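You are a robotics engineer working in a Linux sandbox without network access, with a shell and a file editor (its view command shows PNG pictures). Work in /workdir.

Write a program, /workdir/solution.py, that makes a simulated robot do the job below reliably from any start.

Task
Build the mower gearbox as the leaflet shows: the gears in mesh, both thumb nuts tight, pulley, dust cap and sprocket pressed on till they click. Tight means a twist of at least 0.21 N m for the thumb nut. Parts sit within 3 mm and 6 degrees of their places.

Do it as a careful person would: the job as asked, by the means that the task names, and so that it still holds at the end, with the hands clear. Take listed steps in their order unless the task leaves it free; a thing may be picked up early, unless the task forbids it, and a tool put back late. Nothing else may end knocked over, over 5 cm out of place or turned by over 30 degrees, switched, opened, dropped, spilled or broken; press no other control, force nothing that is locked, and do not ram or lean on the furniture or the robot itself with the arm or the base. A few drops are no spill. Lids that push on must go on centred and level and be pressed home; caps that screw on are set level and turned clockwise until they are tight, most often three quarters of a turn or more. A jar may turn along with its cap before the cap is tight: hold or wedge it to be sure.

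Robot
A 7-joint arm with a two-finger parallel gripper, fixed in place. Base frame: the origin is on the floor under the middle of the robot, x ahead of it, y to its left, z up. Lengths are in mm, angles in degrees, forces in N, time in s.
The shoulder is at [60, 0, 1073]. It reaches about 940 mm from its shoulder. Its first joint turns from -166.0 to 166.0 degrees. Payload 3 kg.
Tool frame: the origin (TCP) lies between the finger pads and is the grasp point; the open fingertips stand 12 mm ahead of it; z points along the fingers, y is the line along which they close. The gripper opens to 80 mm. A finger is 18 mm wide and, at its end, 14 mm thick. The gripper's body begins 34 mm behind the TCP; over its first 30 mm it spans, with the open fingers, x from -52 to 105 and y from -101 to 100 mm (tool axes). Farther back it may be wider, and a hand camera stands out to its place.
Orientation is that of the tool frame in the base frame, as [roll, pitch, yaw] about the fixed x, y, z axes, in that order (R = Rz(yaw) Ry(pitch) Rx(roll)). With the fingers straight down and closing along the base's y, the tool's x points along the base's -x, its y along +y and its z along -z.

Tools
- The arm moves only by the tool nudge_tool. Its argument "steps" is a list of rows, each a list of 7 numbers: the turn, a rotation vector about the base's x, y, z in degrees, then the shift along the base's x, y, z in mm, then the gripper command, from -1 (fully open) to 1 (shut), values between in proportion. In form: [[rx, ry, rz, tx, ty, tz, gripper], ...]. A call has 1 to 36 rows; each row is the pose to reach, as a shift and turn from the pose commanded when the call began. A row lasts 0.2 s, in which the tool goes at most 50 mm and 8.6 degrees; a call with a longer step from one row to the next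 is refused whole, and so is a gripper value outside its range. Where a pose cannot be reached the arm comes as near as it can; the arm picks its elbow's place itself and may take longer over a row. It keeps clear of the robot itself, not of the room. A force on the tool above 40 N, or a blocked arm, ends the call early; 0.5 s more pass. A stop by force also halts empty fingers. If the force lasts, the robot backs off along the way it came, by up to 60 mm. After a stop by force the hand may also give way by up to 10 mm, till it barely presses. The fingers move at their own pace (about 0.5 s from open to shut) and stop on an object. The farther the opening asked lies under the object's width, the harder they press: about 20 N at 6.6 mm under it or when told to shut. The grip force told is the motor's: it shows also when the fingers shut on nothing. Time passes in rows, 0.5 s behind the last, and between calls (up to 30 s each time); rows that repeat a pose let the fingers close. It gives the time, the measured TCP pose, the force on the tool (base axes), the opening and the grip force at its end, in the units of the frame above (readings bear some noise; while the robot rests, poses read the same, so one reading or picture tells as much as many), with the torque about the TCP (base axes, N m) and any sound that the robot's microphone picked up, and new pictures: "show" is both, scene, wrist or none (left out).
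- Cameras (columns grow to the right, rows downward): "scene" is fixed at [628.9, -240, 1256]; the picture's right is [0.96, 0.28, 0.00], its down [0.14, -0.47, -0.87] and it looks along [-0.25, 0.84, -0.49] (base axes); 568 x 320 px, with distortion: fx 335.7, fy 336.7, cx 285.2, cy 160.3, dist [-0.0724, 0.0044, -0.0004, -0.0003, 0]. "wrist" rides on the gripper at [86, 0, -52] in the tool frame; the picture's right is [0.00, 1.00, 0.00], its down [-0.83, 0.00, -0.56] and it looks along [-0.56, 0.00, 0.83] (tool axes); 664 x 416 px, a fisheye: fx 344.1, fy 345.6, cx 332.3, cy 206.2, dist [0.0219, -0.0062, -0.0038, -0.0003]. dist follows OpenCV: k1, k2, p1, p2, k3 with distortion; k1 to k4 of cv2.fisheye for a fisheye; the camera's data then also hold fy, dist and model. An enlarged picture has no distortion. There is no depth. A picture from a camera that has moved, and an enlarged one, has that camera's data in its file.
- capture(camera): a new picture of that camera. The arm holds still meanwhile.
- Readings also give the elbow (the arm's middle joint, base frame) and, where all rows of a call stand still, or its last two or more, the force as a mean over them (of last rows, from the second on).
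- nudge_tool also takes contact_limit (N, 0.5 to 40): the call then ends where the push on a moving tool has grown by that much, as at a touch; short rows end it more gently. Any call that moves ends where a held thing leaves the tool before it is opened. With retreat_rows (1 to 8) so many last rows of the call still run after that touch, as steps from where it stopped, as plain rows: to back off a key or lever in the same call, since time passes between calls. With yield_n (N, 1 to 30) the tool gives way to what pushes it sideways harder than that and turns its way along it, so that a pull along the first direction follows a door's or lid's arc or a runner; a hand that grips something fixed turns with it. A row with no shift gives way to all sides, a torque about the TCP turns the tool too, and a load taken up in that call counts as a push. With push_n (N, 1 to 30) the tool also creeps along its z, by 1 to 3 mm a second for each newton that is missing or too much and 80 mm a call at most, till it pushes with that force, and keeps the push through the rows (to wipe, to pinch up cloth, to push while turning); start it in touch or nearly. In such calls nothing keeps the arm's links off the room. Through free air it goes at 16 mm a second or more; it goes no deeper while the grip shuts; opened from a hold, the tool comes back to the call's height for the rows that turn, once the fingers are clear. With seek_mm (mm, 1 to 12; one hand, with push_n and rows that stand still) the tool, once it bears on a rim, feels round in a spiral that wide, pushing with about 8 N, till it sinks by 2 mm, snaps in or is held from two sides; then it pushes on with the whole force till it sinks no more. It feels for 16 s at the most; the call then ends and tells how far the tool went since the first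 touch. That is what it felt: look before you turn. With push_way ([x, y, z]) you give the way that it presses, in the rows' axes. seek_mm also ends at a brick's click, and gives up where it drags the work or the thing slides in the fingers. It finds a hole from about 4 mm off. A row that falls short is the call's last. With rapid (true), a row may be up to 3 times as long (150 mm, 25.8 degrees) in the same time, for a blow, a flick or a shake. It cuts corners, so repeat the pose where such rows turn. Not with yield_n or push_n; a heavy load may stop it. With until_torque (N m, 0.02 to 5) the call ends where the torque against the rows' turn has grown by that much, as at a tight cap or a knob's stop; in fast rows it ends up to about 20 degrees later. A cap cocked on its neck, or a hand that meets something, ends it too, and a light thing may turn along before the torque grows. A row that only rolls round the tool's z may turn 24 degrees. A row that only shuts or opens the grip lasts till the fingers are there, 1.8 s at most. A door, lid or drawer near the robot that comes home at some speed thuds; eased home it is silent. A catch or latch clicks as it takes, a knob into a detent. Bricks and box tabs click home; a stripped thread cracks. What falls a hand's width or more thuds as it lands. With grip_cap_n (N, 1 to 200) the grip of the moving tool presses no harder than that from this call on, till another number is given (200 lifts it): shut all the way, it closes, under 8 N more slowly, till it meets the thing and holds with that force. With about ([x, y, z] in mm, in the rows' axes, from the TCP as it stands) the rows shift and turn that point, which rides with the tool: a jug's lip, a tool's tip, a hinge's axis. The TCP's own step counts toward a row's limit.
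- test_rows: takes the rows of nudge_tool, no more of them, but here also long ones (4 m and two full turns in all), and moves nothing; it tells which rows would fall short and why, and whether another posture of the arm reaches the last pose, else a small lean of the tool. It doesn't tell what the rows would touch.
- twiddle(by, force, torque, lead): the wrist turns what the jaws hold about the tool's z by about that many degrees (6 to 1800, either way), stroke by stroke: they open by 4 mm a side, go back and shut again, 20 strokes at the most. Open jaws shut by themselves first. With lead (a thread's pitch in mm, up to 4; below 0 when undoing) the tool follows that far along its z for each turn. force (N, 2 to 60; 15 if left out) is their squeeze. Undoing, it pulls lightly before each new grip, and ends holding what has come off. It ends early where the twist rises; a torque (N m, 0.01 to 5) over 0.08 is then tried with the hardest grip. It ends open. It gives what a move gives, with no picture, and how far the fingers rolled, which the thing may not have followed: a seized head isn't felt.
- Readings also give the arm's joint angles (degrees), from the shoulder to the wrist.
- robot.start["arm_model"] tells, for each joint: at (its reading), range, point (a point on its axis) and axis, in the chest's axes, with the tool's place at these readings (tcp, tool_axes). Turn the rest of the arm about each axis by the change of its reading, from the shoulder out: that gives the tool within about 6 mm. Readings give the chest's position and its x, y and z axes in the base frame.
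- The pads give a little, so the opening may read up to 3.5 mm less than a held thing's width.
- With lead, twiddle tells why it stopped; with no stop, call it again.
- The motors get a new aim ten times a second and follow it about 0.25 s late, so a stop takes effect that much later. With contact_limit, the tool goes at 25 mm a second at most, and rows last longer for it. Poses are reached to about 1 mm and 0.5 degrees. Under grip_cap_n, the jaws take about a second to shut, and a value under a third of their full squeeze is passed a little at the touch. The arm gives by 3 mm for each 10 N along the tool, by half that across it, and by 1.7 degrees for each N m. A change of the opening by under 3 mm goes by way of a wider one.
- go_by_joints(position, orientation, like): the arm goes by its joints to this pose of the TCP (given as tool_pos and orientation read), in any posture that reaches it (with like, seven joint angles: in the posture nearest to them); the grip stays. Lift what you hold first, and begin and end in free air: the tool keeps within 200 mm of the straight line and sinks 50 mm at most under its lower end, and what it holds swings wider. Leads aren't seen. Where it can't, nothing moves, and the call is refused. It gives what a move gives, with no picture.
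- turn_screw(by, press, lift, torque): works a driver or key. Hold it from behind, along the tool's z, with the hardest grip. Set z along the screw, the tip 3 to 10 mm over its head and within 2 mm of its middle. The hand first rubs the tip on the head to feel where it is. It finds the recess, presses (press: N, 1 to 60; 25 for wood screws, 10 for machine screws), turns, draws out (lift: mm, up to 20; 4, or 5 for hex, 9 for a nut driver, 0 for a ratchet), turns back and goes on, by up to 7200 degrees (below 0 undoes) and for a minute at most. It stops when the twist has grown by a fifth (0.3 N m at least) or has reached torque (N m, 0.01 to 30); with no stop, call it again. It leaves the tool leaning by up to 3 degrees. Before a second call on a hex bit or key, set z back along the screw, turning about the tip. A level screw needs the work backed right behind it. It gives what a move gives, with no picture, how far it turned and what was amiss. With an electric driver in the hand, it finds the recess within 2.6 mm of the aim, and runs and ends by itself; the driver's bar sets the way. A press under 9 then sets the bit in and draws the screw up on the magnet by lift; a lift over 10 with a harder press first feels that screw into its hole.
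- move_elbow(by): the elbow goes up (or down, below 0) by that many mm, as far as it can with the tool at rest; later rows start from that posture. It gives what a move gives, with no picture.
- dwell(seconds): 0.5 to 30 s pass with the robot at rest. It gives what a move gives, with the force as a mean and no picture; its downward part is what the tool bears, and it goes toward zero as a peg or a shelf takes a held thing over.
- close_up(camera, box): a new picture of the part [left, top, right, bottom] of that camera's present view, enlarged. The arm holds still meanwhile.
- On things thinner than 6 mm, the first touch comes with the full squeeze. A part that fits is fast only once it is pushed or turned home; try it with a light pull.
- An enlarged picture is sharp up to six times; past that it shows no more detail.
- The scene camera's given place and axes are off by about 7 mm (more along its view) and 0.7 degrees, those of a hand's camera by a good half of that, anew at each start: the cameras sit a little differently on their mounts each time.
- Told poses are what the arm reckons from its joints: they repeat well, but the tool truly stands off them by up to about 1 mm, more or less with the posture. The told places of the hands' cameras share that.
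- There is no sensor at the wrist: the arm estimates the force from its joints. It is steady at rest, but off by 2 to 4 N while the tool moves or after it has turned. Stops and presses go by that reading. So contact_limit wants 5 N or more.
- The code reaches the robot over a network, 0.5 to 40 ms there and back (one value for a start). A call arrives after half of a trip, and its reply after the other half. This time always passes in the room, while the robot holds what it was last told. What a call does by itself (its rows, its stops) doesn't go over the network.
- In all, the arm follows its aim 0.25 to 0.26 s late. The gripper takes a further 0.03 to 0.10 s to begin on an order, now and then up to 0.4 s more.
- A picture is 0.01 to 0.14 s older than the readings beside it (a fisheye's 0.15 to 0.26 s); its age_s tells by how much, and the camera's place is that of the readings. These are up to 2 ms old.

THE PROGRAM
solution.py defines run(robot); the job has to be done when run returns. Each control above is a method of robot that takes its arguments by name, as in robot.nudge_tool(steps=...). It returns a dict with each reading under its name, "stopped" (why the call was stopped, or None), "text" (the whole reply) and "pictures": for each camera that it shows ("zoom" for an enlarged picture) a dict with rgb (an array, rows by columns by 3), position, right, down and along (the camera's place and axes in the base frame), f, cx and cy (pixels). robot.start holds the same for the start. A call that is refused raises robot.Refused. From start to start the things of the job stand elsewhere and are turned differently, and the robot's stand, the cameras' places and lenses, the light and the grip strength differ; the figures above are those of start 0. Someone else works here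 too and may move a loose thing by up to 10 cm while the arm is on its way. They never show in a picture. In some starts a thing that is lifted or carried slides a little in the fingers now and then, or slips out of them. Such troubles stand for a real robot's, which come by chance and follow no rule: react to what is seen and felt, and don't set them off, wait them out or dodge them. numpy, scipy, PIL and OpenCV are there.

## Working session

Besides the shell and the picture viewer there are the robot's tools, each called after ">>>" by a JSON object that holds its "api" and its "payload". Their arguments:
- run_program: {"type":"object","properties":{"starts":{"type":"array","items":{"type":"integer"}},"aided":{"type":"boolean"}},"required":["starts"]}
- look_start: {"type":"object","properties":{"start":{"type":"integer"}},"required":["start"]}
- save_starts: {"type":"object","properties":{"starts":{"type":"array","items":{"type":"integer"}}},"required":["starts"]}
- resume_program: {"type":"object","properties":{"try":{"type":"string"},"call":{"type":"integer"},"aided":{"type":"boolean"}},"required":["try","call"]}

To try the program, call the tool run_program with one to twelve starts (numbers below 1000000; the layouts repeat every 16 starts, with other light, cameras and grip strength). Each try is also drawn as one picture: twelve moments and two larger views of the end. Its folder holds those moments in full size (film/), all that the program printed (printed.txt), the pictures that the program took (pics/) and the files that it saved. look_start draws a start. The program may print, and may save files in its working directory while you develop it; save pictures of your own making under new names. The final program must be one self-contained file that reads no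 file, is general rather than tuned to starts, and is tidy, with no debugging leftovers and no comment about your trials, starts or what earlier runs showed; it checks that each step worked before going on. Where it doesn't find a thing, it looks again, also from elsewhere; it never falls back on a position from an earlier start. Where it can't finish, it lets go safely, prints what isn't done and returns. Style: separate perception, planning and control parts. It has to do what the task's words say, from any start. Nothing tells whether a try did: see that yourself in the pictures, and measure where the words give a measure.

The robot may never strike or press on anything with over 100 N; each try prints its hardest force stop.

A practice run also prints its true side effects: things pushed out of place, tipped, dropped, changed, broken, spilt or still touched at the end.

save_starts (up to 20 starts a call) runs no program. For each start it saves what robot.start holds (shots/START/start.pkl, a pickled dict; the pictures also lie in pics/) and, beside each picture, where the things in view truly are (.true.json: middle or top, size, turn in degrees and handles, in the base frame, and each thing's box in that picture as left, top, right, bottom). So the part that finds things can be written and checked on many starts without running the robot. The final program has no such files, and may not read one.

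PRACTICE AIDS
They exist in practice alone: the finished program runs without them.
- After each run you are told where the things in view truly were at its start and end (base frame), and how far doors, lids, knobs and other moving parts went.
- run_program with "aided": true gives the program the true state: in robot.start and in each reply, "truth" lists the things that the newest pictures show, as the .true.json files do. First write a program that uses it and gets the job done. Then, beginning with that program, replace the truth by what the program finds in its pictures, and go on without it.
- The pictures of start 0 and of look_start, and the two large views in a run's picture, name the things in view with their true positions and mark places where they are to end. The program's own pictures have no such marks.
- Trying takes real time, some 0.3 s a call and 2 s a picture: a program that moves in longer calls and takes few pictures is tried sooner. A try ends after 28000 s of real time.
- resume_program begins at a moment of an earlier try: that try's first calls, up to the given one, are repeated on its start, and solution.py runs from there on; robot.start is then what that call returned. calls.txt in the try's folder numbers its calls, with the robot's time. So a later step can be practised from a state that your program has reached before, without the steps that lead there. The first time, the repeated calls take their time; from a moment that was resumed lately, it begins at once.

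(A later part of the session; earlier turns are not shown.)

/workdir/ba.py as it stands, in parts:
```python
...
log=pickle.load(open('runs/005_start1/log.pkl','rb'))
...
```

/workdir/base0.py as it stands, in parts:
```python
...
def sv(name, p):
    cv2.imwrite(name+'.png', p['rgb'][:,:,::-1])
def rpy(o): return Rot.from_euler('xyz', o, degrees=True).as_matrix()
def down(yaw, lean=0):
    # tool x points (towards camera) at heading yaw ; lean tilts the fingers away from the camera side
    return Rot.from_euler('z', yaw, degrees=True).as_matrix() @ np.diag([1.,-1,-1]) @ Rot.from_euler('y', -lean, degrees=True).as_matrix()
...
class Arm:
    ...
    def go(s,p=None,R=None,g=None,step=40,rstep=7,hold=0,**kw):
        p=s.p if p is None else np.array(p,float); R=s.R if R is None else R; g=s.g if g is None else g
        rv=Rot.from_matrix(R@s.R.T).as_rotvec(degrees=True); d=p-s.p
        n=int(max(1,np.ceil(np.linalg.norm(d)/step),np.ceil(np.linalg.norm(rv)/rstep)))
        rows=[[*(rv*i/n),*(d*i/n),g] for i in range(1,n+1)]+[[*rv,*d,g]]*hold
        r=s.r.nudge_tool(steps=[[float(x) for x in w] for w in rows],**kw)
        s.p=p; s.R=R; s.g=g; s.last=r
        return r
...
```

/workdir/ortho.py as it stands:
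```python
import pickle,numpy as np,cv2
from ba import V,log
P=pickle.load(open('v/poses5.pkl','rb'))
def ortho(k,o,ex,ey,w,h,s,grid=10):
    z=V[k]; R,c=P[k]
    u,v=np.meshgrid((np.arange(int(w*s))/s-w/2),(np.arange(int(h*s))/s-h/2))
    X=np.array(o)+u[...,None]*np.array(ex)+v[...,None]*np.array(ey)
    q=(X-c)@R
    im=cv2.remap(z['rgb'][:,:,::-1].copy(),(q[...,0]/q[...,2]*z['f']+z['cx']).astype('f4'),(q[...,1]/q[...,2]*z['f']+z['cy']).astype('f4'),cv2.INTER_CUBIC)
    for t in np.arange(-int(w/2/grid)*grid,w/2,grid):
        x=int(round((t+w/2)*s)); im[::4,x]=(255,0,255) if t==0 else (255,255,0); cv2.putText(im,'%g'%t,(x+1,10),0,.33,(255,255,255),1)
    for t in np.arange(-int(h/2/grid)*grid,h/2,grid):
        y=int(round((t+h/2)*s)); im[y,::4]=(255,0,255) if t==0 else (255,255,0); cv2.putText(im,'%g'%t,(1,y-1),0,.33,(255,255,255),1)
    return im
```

View /workdir/v/o1.png

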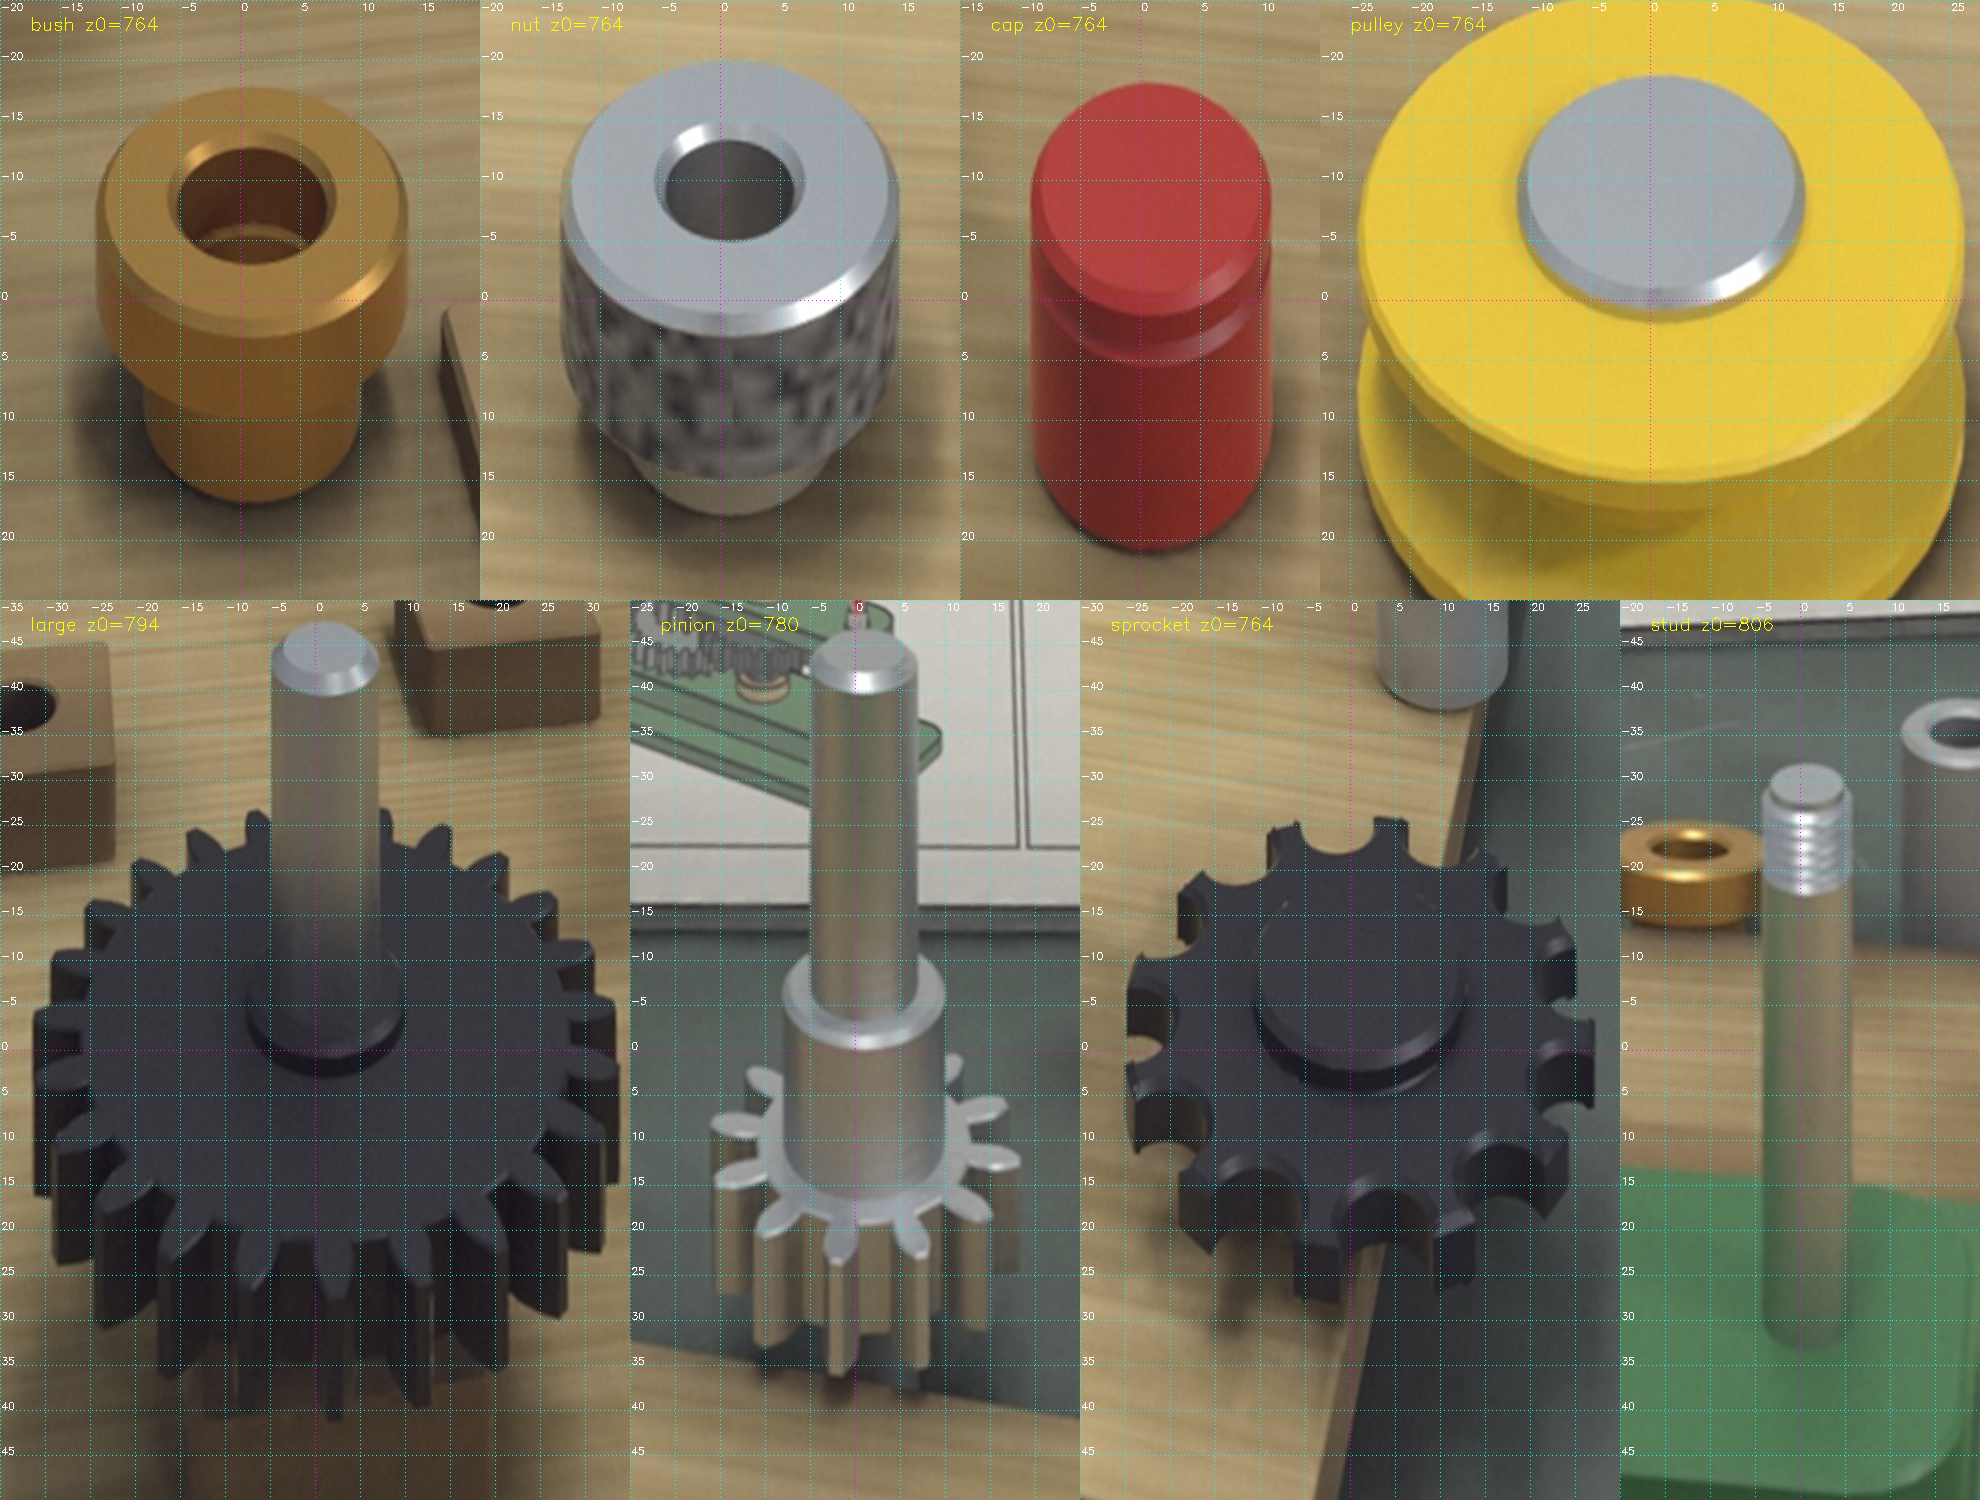

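```bash
cd /workdir
cat base0.py > solution.py; cat >> solution.py <<'EOF'
import time
def show(t,r): print(t,r['time'],r['tool_pos'],r['orientation'],'F',r['ft_force'],'M',r['moment'],'w',r['grip_width'],r['grip_force'],'|',r['stopped'],'|',[l for l in r['text'].split('\n') if l.split(':')[0] not in ('time','tool_pos','orientation','ft_force','moment','grip_width','grip_force','joint angles','elbow','chest position','chest axes',"joints allow a turn about the tool's z of")])
def szoom(robot,pt,half,name):
    c=robot.start['pictures']['scene']; v=np.array(pt)-c['position']
    u=c['cx']+c['f']*(v@c['right'])/(v@c['along']); w=c['cy']+c['f']*(v@c['down'])/(v@c['along'])
    z=robot.close_up(camera='scene',box=[int(u-half),int(w-half),int(u+half),int(w+half)])['pictures']['zoom']; sv(name,z); return z
def run(robot):
    a=Arm(robot); t0=time.time(); log={}
    sc=robot.start['pictures']['scene']
    T=robot.start['truth']; br=[t for t in T if t['name']=='bridge plate'][0]
    if sc['position'][2]<1080:
        al=sc['along'].copy(); al[2]=0; al/=np.linalg.norm(al); hd=np.degrees(np.arctan2(al[1],al[0]))
        p=sc['position']+al*380; p[2]=1000
        for nm,yaw,g in [('side',hd+90,-1),('front',hd,-1),('front2',hd,-.3)]:
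            a.go(p,down(yaw),g,hold=6)
            log[nm]=(a.last['tool_pos'],a.last['orientation'],szoom(robot,p+[0,0,70],125,nm),szoom(robot,p+[0,0,10],45,nm+'_z'))
        pickle.dump(log,open('log.pkl','wb'))
        a.go(p,down(170),-1)
    ang=np.radians(br['yaw']); ex=np.array([np.cos(ang),np.sin(ang),0]); ey=np.array([-ex[1],ex[0],0])
    B=np.array(br['centre'])+150*ey; B[2]=776
    bs=[t for t in T if t['name']=='flanged bush' and t['tilt']==0 and t['centre'][2]>760]
    bs.sort(key=lambda t:np.linalg.norm(t['centre']-B))
    yaw=br['yaw']+270
    def sync(): a.p=np.array(a.last['tool_pos']); a.R=rpy(a.last['orientation'])
    for k,(b,off) in enumerate(zip(bs[1:4],[0,1.5,3])):
        c=np.array(b['centre']); 
        show('hover',a.go(c+[0,0,120],down(yaw),-.2))
        if k==0:
            for i in range(4): show('dwell',robot.dwell(seconds=.5)); 
            print(a.p)
        show('low',a.go(c+[0,0,30]))
        show('down',a.go(c+[0,0,13],contact_limit=8))
        show('grip',a.go(g=1))
        show('lift',a.go(c+[0,0,120]))
        H=B+ex*45*(k-1)+ey*off
        show('over',a.go(H+[0,0,22+8],hold=4))
        sv('held%d'%k,robot.close_up(camera='wrist',box=[232,216,432,416])['pictures']['zoom'])
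        show('touch',a.go(H+[0,0,8],contact_limit=6))
        show('still',robot.nudge_tool(steps=[[0,0,0,0,0,0,1]]*3))
        a.last=r=robot.nudge_tool(steps=[[0,0,0,0,0,0,1]]*3,push_n=12,seek_mm=4); show('seek',r)
        a.last=r=robot.nudge_tool(steps=[[0,0,0,0,0,0,1]]*3); show('still',r)
        a.last=r=robot.nudge_tool(steps=[[0,0,0,0,0,0,-.2]]); show('open',r); a.g=-.2
        show('dwell',robot.dwell(seconds=1))
        sync(); show('up',a.go(a.p+[0,0,100]))
    print(B,time.time()-t0)
EOF
```

```text
(no output)
```

>>> {"api": "run_program", "payload": {"starts": [14,15], "aided": true}}

```text
start 14: the program crashed; ended at 3 s after 2 calls; force stops 0; side effects: none; picture: runs/006_start14/film.png
truly, at the start (base frame, mm): flanged bush middle [132.0, 805.0, 763.0], turned 87.0 degrees; flanged bush middle [450.0, 600.0, 763.0], turned -39.0 degrees; flanged bush middle [387.0, 339.0, 763.0], turned -22.0 degrees; flanged bush middle [155.0, 472.0, 749.0], turned -121.0 degrees; flanged bush middle [235.0, 426.0, 763.0], turned -165.0 degrees; flanged bush middle [445.0, 415.0, 763.0], turned -179.0 degrees; pinion shaft middle [123.0, 518.0, 782.0], turned 175.0 degrees; double gear shaft middle [364.0, 723.0, 796.0], turned -147.0 degrees; large gear shaft middle [138.0, 682.0, 796.0], turned -45.0 degrees; pillar middle [454.0, 697.0, 760.0], turned -73.0 degrees; pillar middle [464.0, 177.0, 760.0], turned 88.0 degrees; bridge plate middle [269.0, 467.0, 771.0], turned -45.0 degrees; thumb nut middle [402.0, 653.0, 764.0], turned 14.0 degrees; thumb nut middle [633.0, 402.0, 764.0], turned -98.0 degrees; belt pulley middle [560.0, 571.0, 755.0], turned 85.0 degrees; dust cap middle [600.0, 335.0, 764.0], turned 37.0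 degrees
truly, at the end (base frame, mm): flanged bush middle [132.0, 805.0, 763.0], turned 87.0 degrees; flanged bush middle [450.0, 600.0, 763.0], turned -39.0 degrees; flanged bush middle [387.0, 339.0, 763.0], turned -22.0 degrees; flanged bush middle [155.0, 472.0, 749.0], turned -121.0 degrees; flanged bush middle [235.0, 426.0, 763.0], turned -165.0 degrees; flanged bush middle [445.0, 415.0, 763.0], turned -179.0 degrees; pinion shaft middle [123.0, 518.0, 782.0], turned 175.0 degrees; double gear shaft middle [364.0, 723.0, 796.0], turned -147.0 degrees; large gear shaft middle [138.0, 682.0, 796.0], turned -45.0 degrees; pillar middle [454.0, 697.0, 760.0], turned -73.0 degrees; pillar middle [464.0, 177.0, 760.0], turned 88.0 degrees; bridge plate middle [269.0, 467.0, 771.0], turned -45.0 degrees; thumb nut middle [402.0, 653.0, 764.0], turned 14.0 degrees; thumb nut middle [633.0, 402.0, 764.0], turned -98.0 degrees; belt pulley middle [560.0, 571.0, 755.0], turned 85.0 degrees; dust cap middle [600.0, 335.0, 764.0], turned 37.0 degrees
Traceback (most recent call last):
  File "solution.py", line 48, in run
    log[nm]=(a.last['tool_pos'],a.last['orientation'],szoom(robot,p+[0,0,70],125,nm),szoom(robot,p+[0,0,10],45,nm+'_z'))
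                                                      ~~~~~^^^^^^^^^^^^^^^^^^^^^^^^^
  File "solution.py", line 38, in szoom
    z=robot.close_up(camera='scene',box=[int(u-half),int(w-half),int(u+half),int(w+half)])['pictures']['zoom']; sv(name,z); return z
      ~~~~~~~~~~~~~~^^^^^^^^^^^^^^^^^^^^^^^^^^^^^^^^^^^^^^^^^^^^^^^^^^^^^^^^^^^^^^^^^^^^^^
Refused: -81 is not a number from 0 to 320

start 15: the program ran to its end; ended at 71 s after 46 calls; force stops 4, the hardest at 40 N; side effects: none; picture: runs/006_start15/film.png
truly, at the start (base frame, mm): flanged bush middle [365.0, 653.0, 763.0], turned -111.0 degrees; flanged bush middle [100.0, 613.0, 763.0], turned 125.0 degrees; flanged bush middle [325.0, 343.0, 763.0], turned -92.0 degrees; flanged bush middle [12.0, 582.0, 763.0], turned 143.0 degrees; flanged bush middle [513.0, 549.0, 749.0], turned -62.0 degrees; flanged bush middle [519.0, 465.0, 763.0], turned 157.0 degrees; pinion shaft middle [214.0, 776.0, 796.0], turned -52.0 degrees; double gear shaft middle [281.0, 732.0, 796.0], turned -32.0 degrees; large gear shaft middle [67.0, 682.0, 796.0], turned -45.0 degrees; pillar middle [461.0, 529.0, 774.0], turned 84.0 degrees; pillar middle [535.0, 340.0, 774.0], turned -100.0 degrees; bridge plate middle [198.0, 467.0, 771.0], turned -45.0 degrees; thumb nut middle [565.0, 415.0, 764.0], turned 121.0 degrees; thumb nut middle [218.0, 334.0, 750.0], turned -115.0 degrees; belt pulley middle [392.0, 357.0, 764.0], turned -45.0 degrees; dust cap middle [416.0, 584.0, 764.0], turned 77.0 degrees
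truly, at the end (base frame, mm): flanged bush middle [365.0, 654.0, 763.0], turned -111.0 degrees; flanged bush middle [272.0, 606.0, 775.0], turned 122.0 degrees; flanged bush middle [303.0, 573.0, 775.0], turned -95.0 degrees; flanged bush middle [12.0, 582.0, 763.0], turned 143.0 degrees; flanged bush middle [513.0, 549.0, 749.0], turned -62.0 degrees; flanged bush middle [333.0, 550.0, 785.0], turned 153.0 degrees; pinion shaft middle [213.0, 777.0, 796.0], turned -52.0 degrees; double gear shaft middle [280.0, 732.0, 796.0], turned -33.0 degrees; large gear shaft middle [67.0, 683.0, 796.0], turned -46.0 degrees; pillar middle [461.0, 529.0, 774.0], turned 83.0 degrees; pillar middle [535.0, 340.0, 774.0], turned -100.0 degrees; bridge plate middle [198.0, 467.0, 771.0], turned -45.0 degrees; thumb nut middle [565.0, 415.0, 764.0], turned 121.0 degrees; thumb nut middle [218.0, 334.0, 750.0], turned -115.0 degrees; belt pulley middle [392.0, 357.0, 764.0], turned -45.0 degrees; dust cap middle [416.0, 584.0, 764.0], turned 77.0 degrees
[-180.0, -0.3, -134.5] F [0.2, 0.0, 0.1] M [-0.09, -0.11, 0.05] w 24.7 31.1 | None | ['mean force: [0.3, 0.03, 0.06]', 'stops so far: 3, the hardest at 40 N']
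lift 50.4 [513.5, 467.0, 879.3] [-180.0, -0.3, -134.5] F [-0.4, -1.5, -1.8] M [0.06, -0.11, -0.03] w 24.7 31.0 | None | ['stops so far: 3, the hardest at 40 N']
over 52.9 [332.4, 545.0, 801.5] [-179.9, -0.3, -134.5] F [0.1, -0.2, -2.1] M [0.04, -0.1, -0.07] w 24.8 31.5 | None | ['mean force: [0.16, 0.28, -2.02]', 'stops so far: 3, the hardest at 40 N']
touch 54.0 [332.8, 544.9, 800.4] [-179.7, -0.2, -134.7] F [0.4, 0.9, 1.1] M [0.0, 0.01, 0.0] w 24.8 30.4 | stopped in row 1: the force on the tool changed by as much as was asked; the commanded pose now lies on the row's line, as far along as the tool got | ['stops so far: 3, the hardest at 40 N', "stopped in row 1: the force on the tool changed by as much as was asked; the commanded pose now lies on the row's line, as far along as the tool got"]
still 55.1 [332.9, 544.9, 800.4] [-179.7, -0.2, -134.7] F [0.4, 1.2, 1.4] M [-0.15, 0.02, -0.04] w 24.8 31.2 | None | ['mean force: [0.37, 1.2, 1.4]', 'stops so far: 3, the hardest at 40 N']
seek 66.0 [330.8, 548.3, 799.9] [-179.1, -0.3, -137.3] F [-0.7, -2.0, 4.7] M [-0.26, -0.3, -0.11] w 24.7 31.5 | stopped in row 3: the force on the tool passed its limit at 40 N (the readings are from after the stop); the commanded pose is now the measured one | ['mean force: [-0.09, -0.88, 9.07]', 'the tool went since the first touch: [-2.3, 3.4, -0.2]', 'stops so far: 4, the hardest at 40 N', 'stopped in row 3: the force on the tool passed its limit at 40 N (the readings are from after the stop); the commanded pose is now the measured one']
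still 67.2 [330.7, 548.4, 799.9] [-179.2, -0.2, -137.2] F [0.2, 0.2, 0.0] M [-0.08, 0.05, -0.01] w 24.7 31.3 | None | ['mean force: [-0.02, 0.13, 0.43]', 'stops so far: 4, the hardest at 40 N']
open 68.1 [330.7, 548.4, 800.0] [-179.2, -0.2, -137.2] F [0.3, 0.3, -0.3] M [-0.08, 0.02, 0.03] w 47.8 0.2 | None | ['mean force: [0.24, 0.22, -0.19]', 'stops so far: 4, the hardest at 40 N']
dwell 69.7 [330.7, 548.4, 799.9] [-179.2, -0.2, -137.2] F [-0.1, 0.3, -0.3] M [-0.07, -0.02, 0.02] w 47.8 0.1 | None | ['mean force: [0.05, 0.19, -0.28]', 'stops so far: 4, the hardest at 40 N']
up 70.8 [330.4, 547.7, 899.9] [-179.2, -0.2, -137.2] F [0.6, 3.0, -0.2] M [-0.47, -0.05, 0.04] w 47.8 0.1 | None | ['stops so far: 4, the hardest at 40 N']
[304.06601718 573.06601718 776.        ] 161.1413335800171
```

```bash
cd /workdir; ls runs; cat runs/*_start14/printed.txt | cut -c1-330; tail -1 runs/*_start15/printed.txt
```

```text
002_start1
003_start1
004_start1
005_start1
006_start14
006_start15
Traceback (most recent call last):
  File "solution.py", line 48, in run
    log[nm]=(a.last['tool_pos'],a.last['orientation'],szoom(robot,p+[0,0,70],125,nm),szoom(robot,p+[0,0,10],45,nm+'_z'))
                                                      ~~~~~^^^^^^^^^^^^^^^^^^^^^^^^^
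  File "solution.py", line 38, in szoom
    z=robot.close_up(camera='scene',box=[int(u-half),int(w-half),int(u+half),int(w+half)])['pictures']['zoom']; sv(name,z); return z
      ~~~~~~~~~~~~~~^^^^^^^^^^^^^^^^^^^^^^^^^^^^^^^^^^^^^^^^^^^^^^^^^^^^^^^^^^^^^^^^^^^^^^
Refused: -81 is not a number from 0 to 320
[304.06601718 573.06601718 776.        ] 161.1413335800171
```

```bash
cd /workdir; sed -e "s/'stops so far[^']*',\? \?//; s/, \"stopped in.*//; s/, 'stopped in.*//; s/the force on the tool changed by as much as was asked; the commanded pose now lies on the row's line, as far along as the tool got/CONTACT/" runs/006_start15/printed.txt | head -33 | cut -c1-290
```

```text
hover 2.1 [100.1, 613.0, 882.9] [-179.9, 0.2, -134.9] F [-3.0, -2.4, -1.2] M [0.19, -0.04, -0.05] w 48.0 0.1 | None | []
dwell 3.1 [100.1, 612.9, 882.8] [-179.9, 0.2, -135.0] F [-3.2, -2.4, -1.3] M [0.17, 0.01, -0.05] w 48.0 0.1 | None | ['mean force: [-3.15, -2.45, -1.46]']
dwell 4.2 [100.2, 612.9, 882.8] [-179.9, 0.2, -135.0] F [-3.2, -2.4, -1.1] M [0.18, -0.01, -0.04] w 48.0 0.1 | None | ['mean force: [-3.23, -2.42, -1.15]']
dwell 5.2 [100.1, 612.9, 882.8] [-179.9, 0.2, -135.0] F [-3.1, -2.3, -1.3] M [0.2, -0.01, -0.03] w 48.0 0.1 | None | ['mean force: [-3.2, -2.4, -1.22]']
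dwell 6.3 [100.2, 612.9, 882.8] [-179.9, 0.2, -135.0] F [-3.2, -2.5, -1.6] M [0.21, -0.01, -0.04] w 48.0 0.0 | None | ['mean force: [-3.2, -2.44, -1.44]']
[100. 613. 883.]
low 7.4 [99.8, 613.5, 793.2] [180.0, 0.2, -135.0] F [-2.9, -0.4, -1.0] M [-0.01, -0.03, 0.09] w 48.0 0.0 | None | []
down 8.6 [100.5, 613.3, 777.3] [179.7, 0.4, -135.0] F [0.5, -1.4, 5.0] M [0.18, 0.1, -0.01] w 47.8 0.1 | None | []
grip 9.6 [99.6, 613.2, 776.7] [-179.8, -0.1, -135.0] F [-0.1, -0.7, 3.7] M [0.12, 0.18, -0.03] w 24.7 30.8 | None | ['mean force: [0.33, -0.66, 3.42]']
lift 10.7 [100.8, 612.7, 883.0] [-179.7, -0.2, -135.0] F [-0.6, 2.4, -0.2] M [-0.19, -0.1, 0.0] w 24.7 31.0 | None | []
over 13.0 [272.5, 605.0, 805.8] [-179.8, -0.1, -135.0] F [-0.6, 0.0, -2.3] M [0.17, -0.12, -0.14] w 24.7 30.9 | None | ['mean force: [0.13, 0.08, -2.43]']
touch 14.1 [271.9, 605.4, 800.7] [-179.7, -0.1, -135.0] F [0.1, -1.1, 3.3] M [0.02, 0.03, 0.13] w 24.7 31.3 | stopped in row 1: the force on the tool passed its limit at 40 N (the readings are from after the stop); the commanded pose is now the measured one | ['stopped in row 1: the force 
still 15.3 [272.0, 605.4, 800.7] [-179.8, -0.1, -135.0] F [-0.1, -1.0, 3.3] M [-0.01, 0.03, 0.15] w 24.7 30.7 | None | ['mean force: [-0.23, -0.9, 3.45]', ]
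seek 21.2 [269.1, 607.9, 799.9] [179.1, 0.2, -133.1] F [-0.1, -1.2, 4.2] M [-0.02, 0.14, 0.02] w 24.7 30.9 | stopped in row 3: the force on the tool passed its limit at 40 N (the readings are from after the stop); the commanded pose is now the measured one | ['mean force: [1.51, -1.71, 9.0
still 22.4 [269.6, 608.0, 799.9] [179.2, 0.2, -133.2] F [0.7, -0.3, 1.0] M [-0.21, 0.04, -0.13] w 24.7 31.0 | None | ['mean force: [0.63, -0.48, 1.63]', ]
open 23.3 [271.1, 606.8, 800.3] [179.0, 0.3, -133.2] F [3.6, -2.3, 1.4] M [-0.13, 0.29, -0.05] w 47.0 0.0 | None | ['mean force: [2.41, -1.73, 1.5]', ]
dwell 24.9 [271.1, 606.8, 800.3] [179.0, 0.3, -133.3] F [3.5, -2.5, 1.4] M [-0.13, 0.31, -0.04] w 47.0 0.0 | None | ['mean force: [3.54, -2.41, 1.48]', ]
up 26.0 [269.4, 606.9, 899.9] [179.4, 0.2, -133.2] F [1.3, -1.2, 1.2] M [0.01, 0.22, 0.0] w 47.8 0.1 | None | []
hover 27.9 [323.3, 343.1, 882.9] [-179.9, 0.1, -135.2] F [0.9, -0.5, 1.0] M [-0.12, 0.22, 0.01] w 47.8 0.0 | None | []
low 29.1 [323.7, 343.7, 792.6] [-179.7, -0.2, -135.2] F [0.1, -0.8, 3.2] M [-0.08, 0.14, 0.11] w 47.8 0.1 | None | []
down 30.3 [323.8, 343.9, 775.1] [-179.7, -0.1, -135.2] F [1.7, 1.4, -0.1] M [-0.15, -0.02, -0.08] w 47.8 0.1 | None | []
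grip 31.7 [323.7, 343.8, 775.1] [-179.7, -0.1, -135.2] F [1.9, 1.5, -0.7] M [-0.13, 0.02, -0.06] w 24.6 30.7 | None | ['mean force: [1.88, 1.31, -0.56]', ]
lift 32.9 [322.5, 343.4, 882.7] [-179.7, -0.1, -135.2] F [2.2, -0.2, -2.0] M [0.11, 0.15, -0.1] w 24.6 31.2 | None | []
over 35.6 [303.3, 574.4, 805.0] [-179.7, -0.1, -135.2] F [1.3, 1.3, -1.5] M [-0.15, 0.02, -0.13] w 24.6 31.3 | None | ['mean force: [1.5, 1.56, -1.38]', ]
touch 36.9 [303.8, 575.1, 798.1] [-180.0, -0.1, -135.2] F [1.1, -0.6, 0.0] M [0.19, 0.07, -0.1] w 24.6 31.5 | stopped in row 1: CONTACT | ["stopped in row 1: the force on the tool changed by as much as was asked; the commanded pose now lies on the row's line, as far along as the tool got"]
still 38.1 [303.7, 575.1, 798.2] [-180.0, -0.1, -135.2] F [1.7, -1.6, -0.6] M [0.22, 0.1, -0.07] w 24.6 31.0 | None | ['mean force: [1.74, -1.51, -0.21]', ]
seek 39.3 [304.7, 575.0, 797.5] [179.9, 0.3, -135.2] F [0.2, -0.8, -1.9] M [0.11, 0.09, 0.0] w 24.6 31.3 | stopped in row 3: the force on the tool passed its limit at 40 N (the readings are from after the stop); the commanded pose is now the measured one | ['mean force: [0.63, -2.45, 3.76]
still 40.4 [304.8, 575.2, 797.3] [179.8, 0.3, -135.2] F [0.1, -0.1, -1.1] M [0.08, 0.02, 0.04] w 24.6 31.0 | None | ['mean force: [-0.12, -0.34, -0.78]', ]
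open 41.4 [310.1, 573.5, 801.2] [179.6, 0.5, -135.5] F [8.8, -6.6, 7.1] M [0.08, 0.27, 0.01] w 45.8 0.1 | None | ['mean force: [5.79, -5.04, 5.43]', ]
dwell 42.9 [310.1, 573.6, 801.2] [179.6, 0.5, -135.6] F [8.6, -6.6, 7.2] M [0.08, 0.25, -0.02] w 45.8 0.1 | None | ['mean force: [8.72, -6.62, 7.15]', ]
up 44.0 [304.2, 574.9, 896.4] [179.8, 0.3, -135.3] F [1.1, -0.9, -1.6] M [0.15, 0.15, 0.11] w 47.6 0.1 | None | []
hover 45.8 [513.4, 466.6, 879.2] [179.9, -0.4, -134.8] F [1.3, -1.5, -1.8] M [0.23, 0.2, 0.07] w 47.6 0.1 | None | []
low 46.9 [513.4, 467.1, 789.5] [180.0, -0.3, -134.9] F [0.3, -0.5, 0.7] M [0.13, 0.16, 0.02] w 47.6 0.1 | None | []
```

View /workdir/runs/006_start15/held1.png

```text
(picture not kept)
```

```bash
cd /workdir
cat base0.py > solution.py; cat >> solution.py <<'EOF'
import time
T0=[time.time()]
def show(t,r): print(t,r['time'],'real %.1f'%(time.time()-T0[0]),r['tool_pos'],r['orientation'],'F',r['ft_force'],'w',r['grip_width'],r['grip_force'],'|',r['stopped']); T0[0]=time.time()
def szoom(robot,pt,half,name):
    c=robot.start['pictures']['scene']; v=np.array(pt)-c['position']
    u=c['cx']+c['f']*(v@c['right'])/(v@c['along']); w=c['cy']+c['f']*(v@c['down'])/(v@c['along'])
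    z=robot.close_up(camera='scene',box=[int(max(0,u-half*1.7)),int(max(0,w-half)),int(min(568,u+half*1.7)),int(min(320,w+half))])['pictures']['zoom']; sv(name,z); return z
def run(robot):
    print('begin',time.strftime('%X'))
    a=Arm(robot); log={}
    sc=robot.start['pictures']['scene']
    if sc['position'][2]<1080:
        al=sc['along'].copy(); al[2]=0; al/=np.linalg.norm(al); hd=np.degrees(np.arctan2(al[1],al[0]))
        p=sc['position']+al*450; p[2]=900
        for nm,yaw,g,lean in [('side',hd+90,-1,0),('front',hd,-.3,-17),('back',hd+180,-1,17)]:
            if nm=='back': a.go(p,down(hd+90))
            show(nm,a.go(p,down(yaw,lean),g,hold=6))
            log[nm]=(a.last['tool_pos'],a.last['orientation'],szoom(robot,p+[0,0,100],105,nm),szoom(robot,p+[0,0,25],42,nm+'_z'))
        pickle.dump(log,open('log.pkl','wb'))
    else:
        show('go',a.go([400,400,900],down(200),-.3))
        for i in range(8): show('x+.3',a.go(a.p+[.3,0,0]))
        for i in range(8): show('x-.3',a.go(a.p-[.3,0,0]))
        for i in range(5): show('z-.3',a.go(a.p-[0,0,.3]))
        for i in range(3): show('dwell',robot.dwell(seconds=3))
        t=time.time(); robot.test_rows(steps=[[0,0,30,100,100,0,-1]]); print('test',time.time()-t)
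        t=time.time(); z=robot.close_up(camera='wrist',box=[332,300,452,416]); print('zoom',time.time()-t); sv('pad',z['pictures']['zoom'])
        t=time.time(); robot.capture(camera='wrist'); print('cap',time.time()-t)
        t=time.time(); z=robot.close_up(camera='wrist',box=[0,0,664,416]); print('zoom',time.time()-t,z['pictures']['zoom']['f'],z['pictures']['zoom']['rgb'].shape)
    print('end',time.strftime('%X'))
EOF
```

```text
(no output)
```

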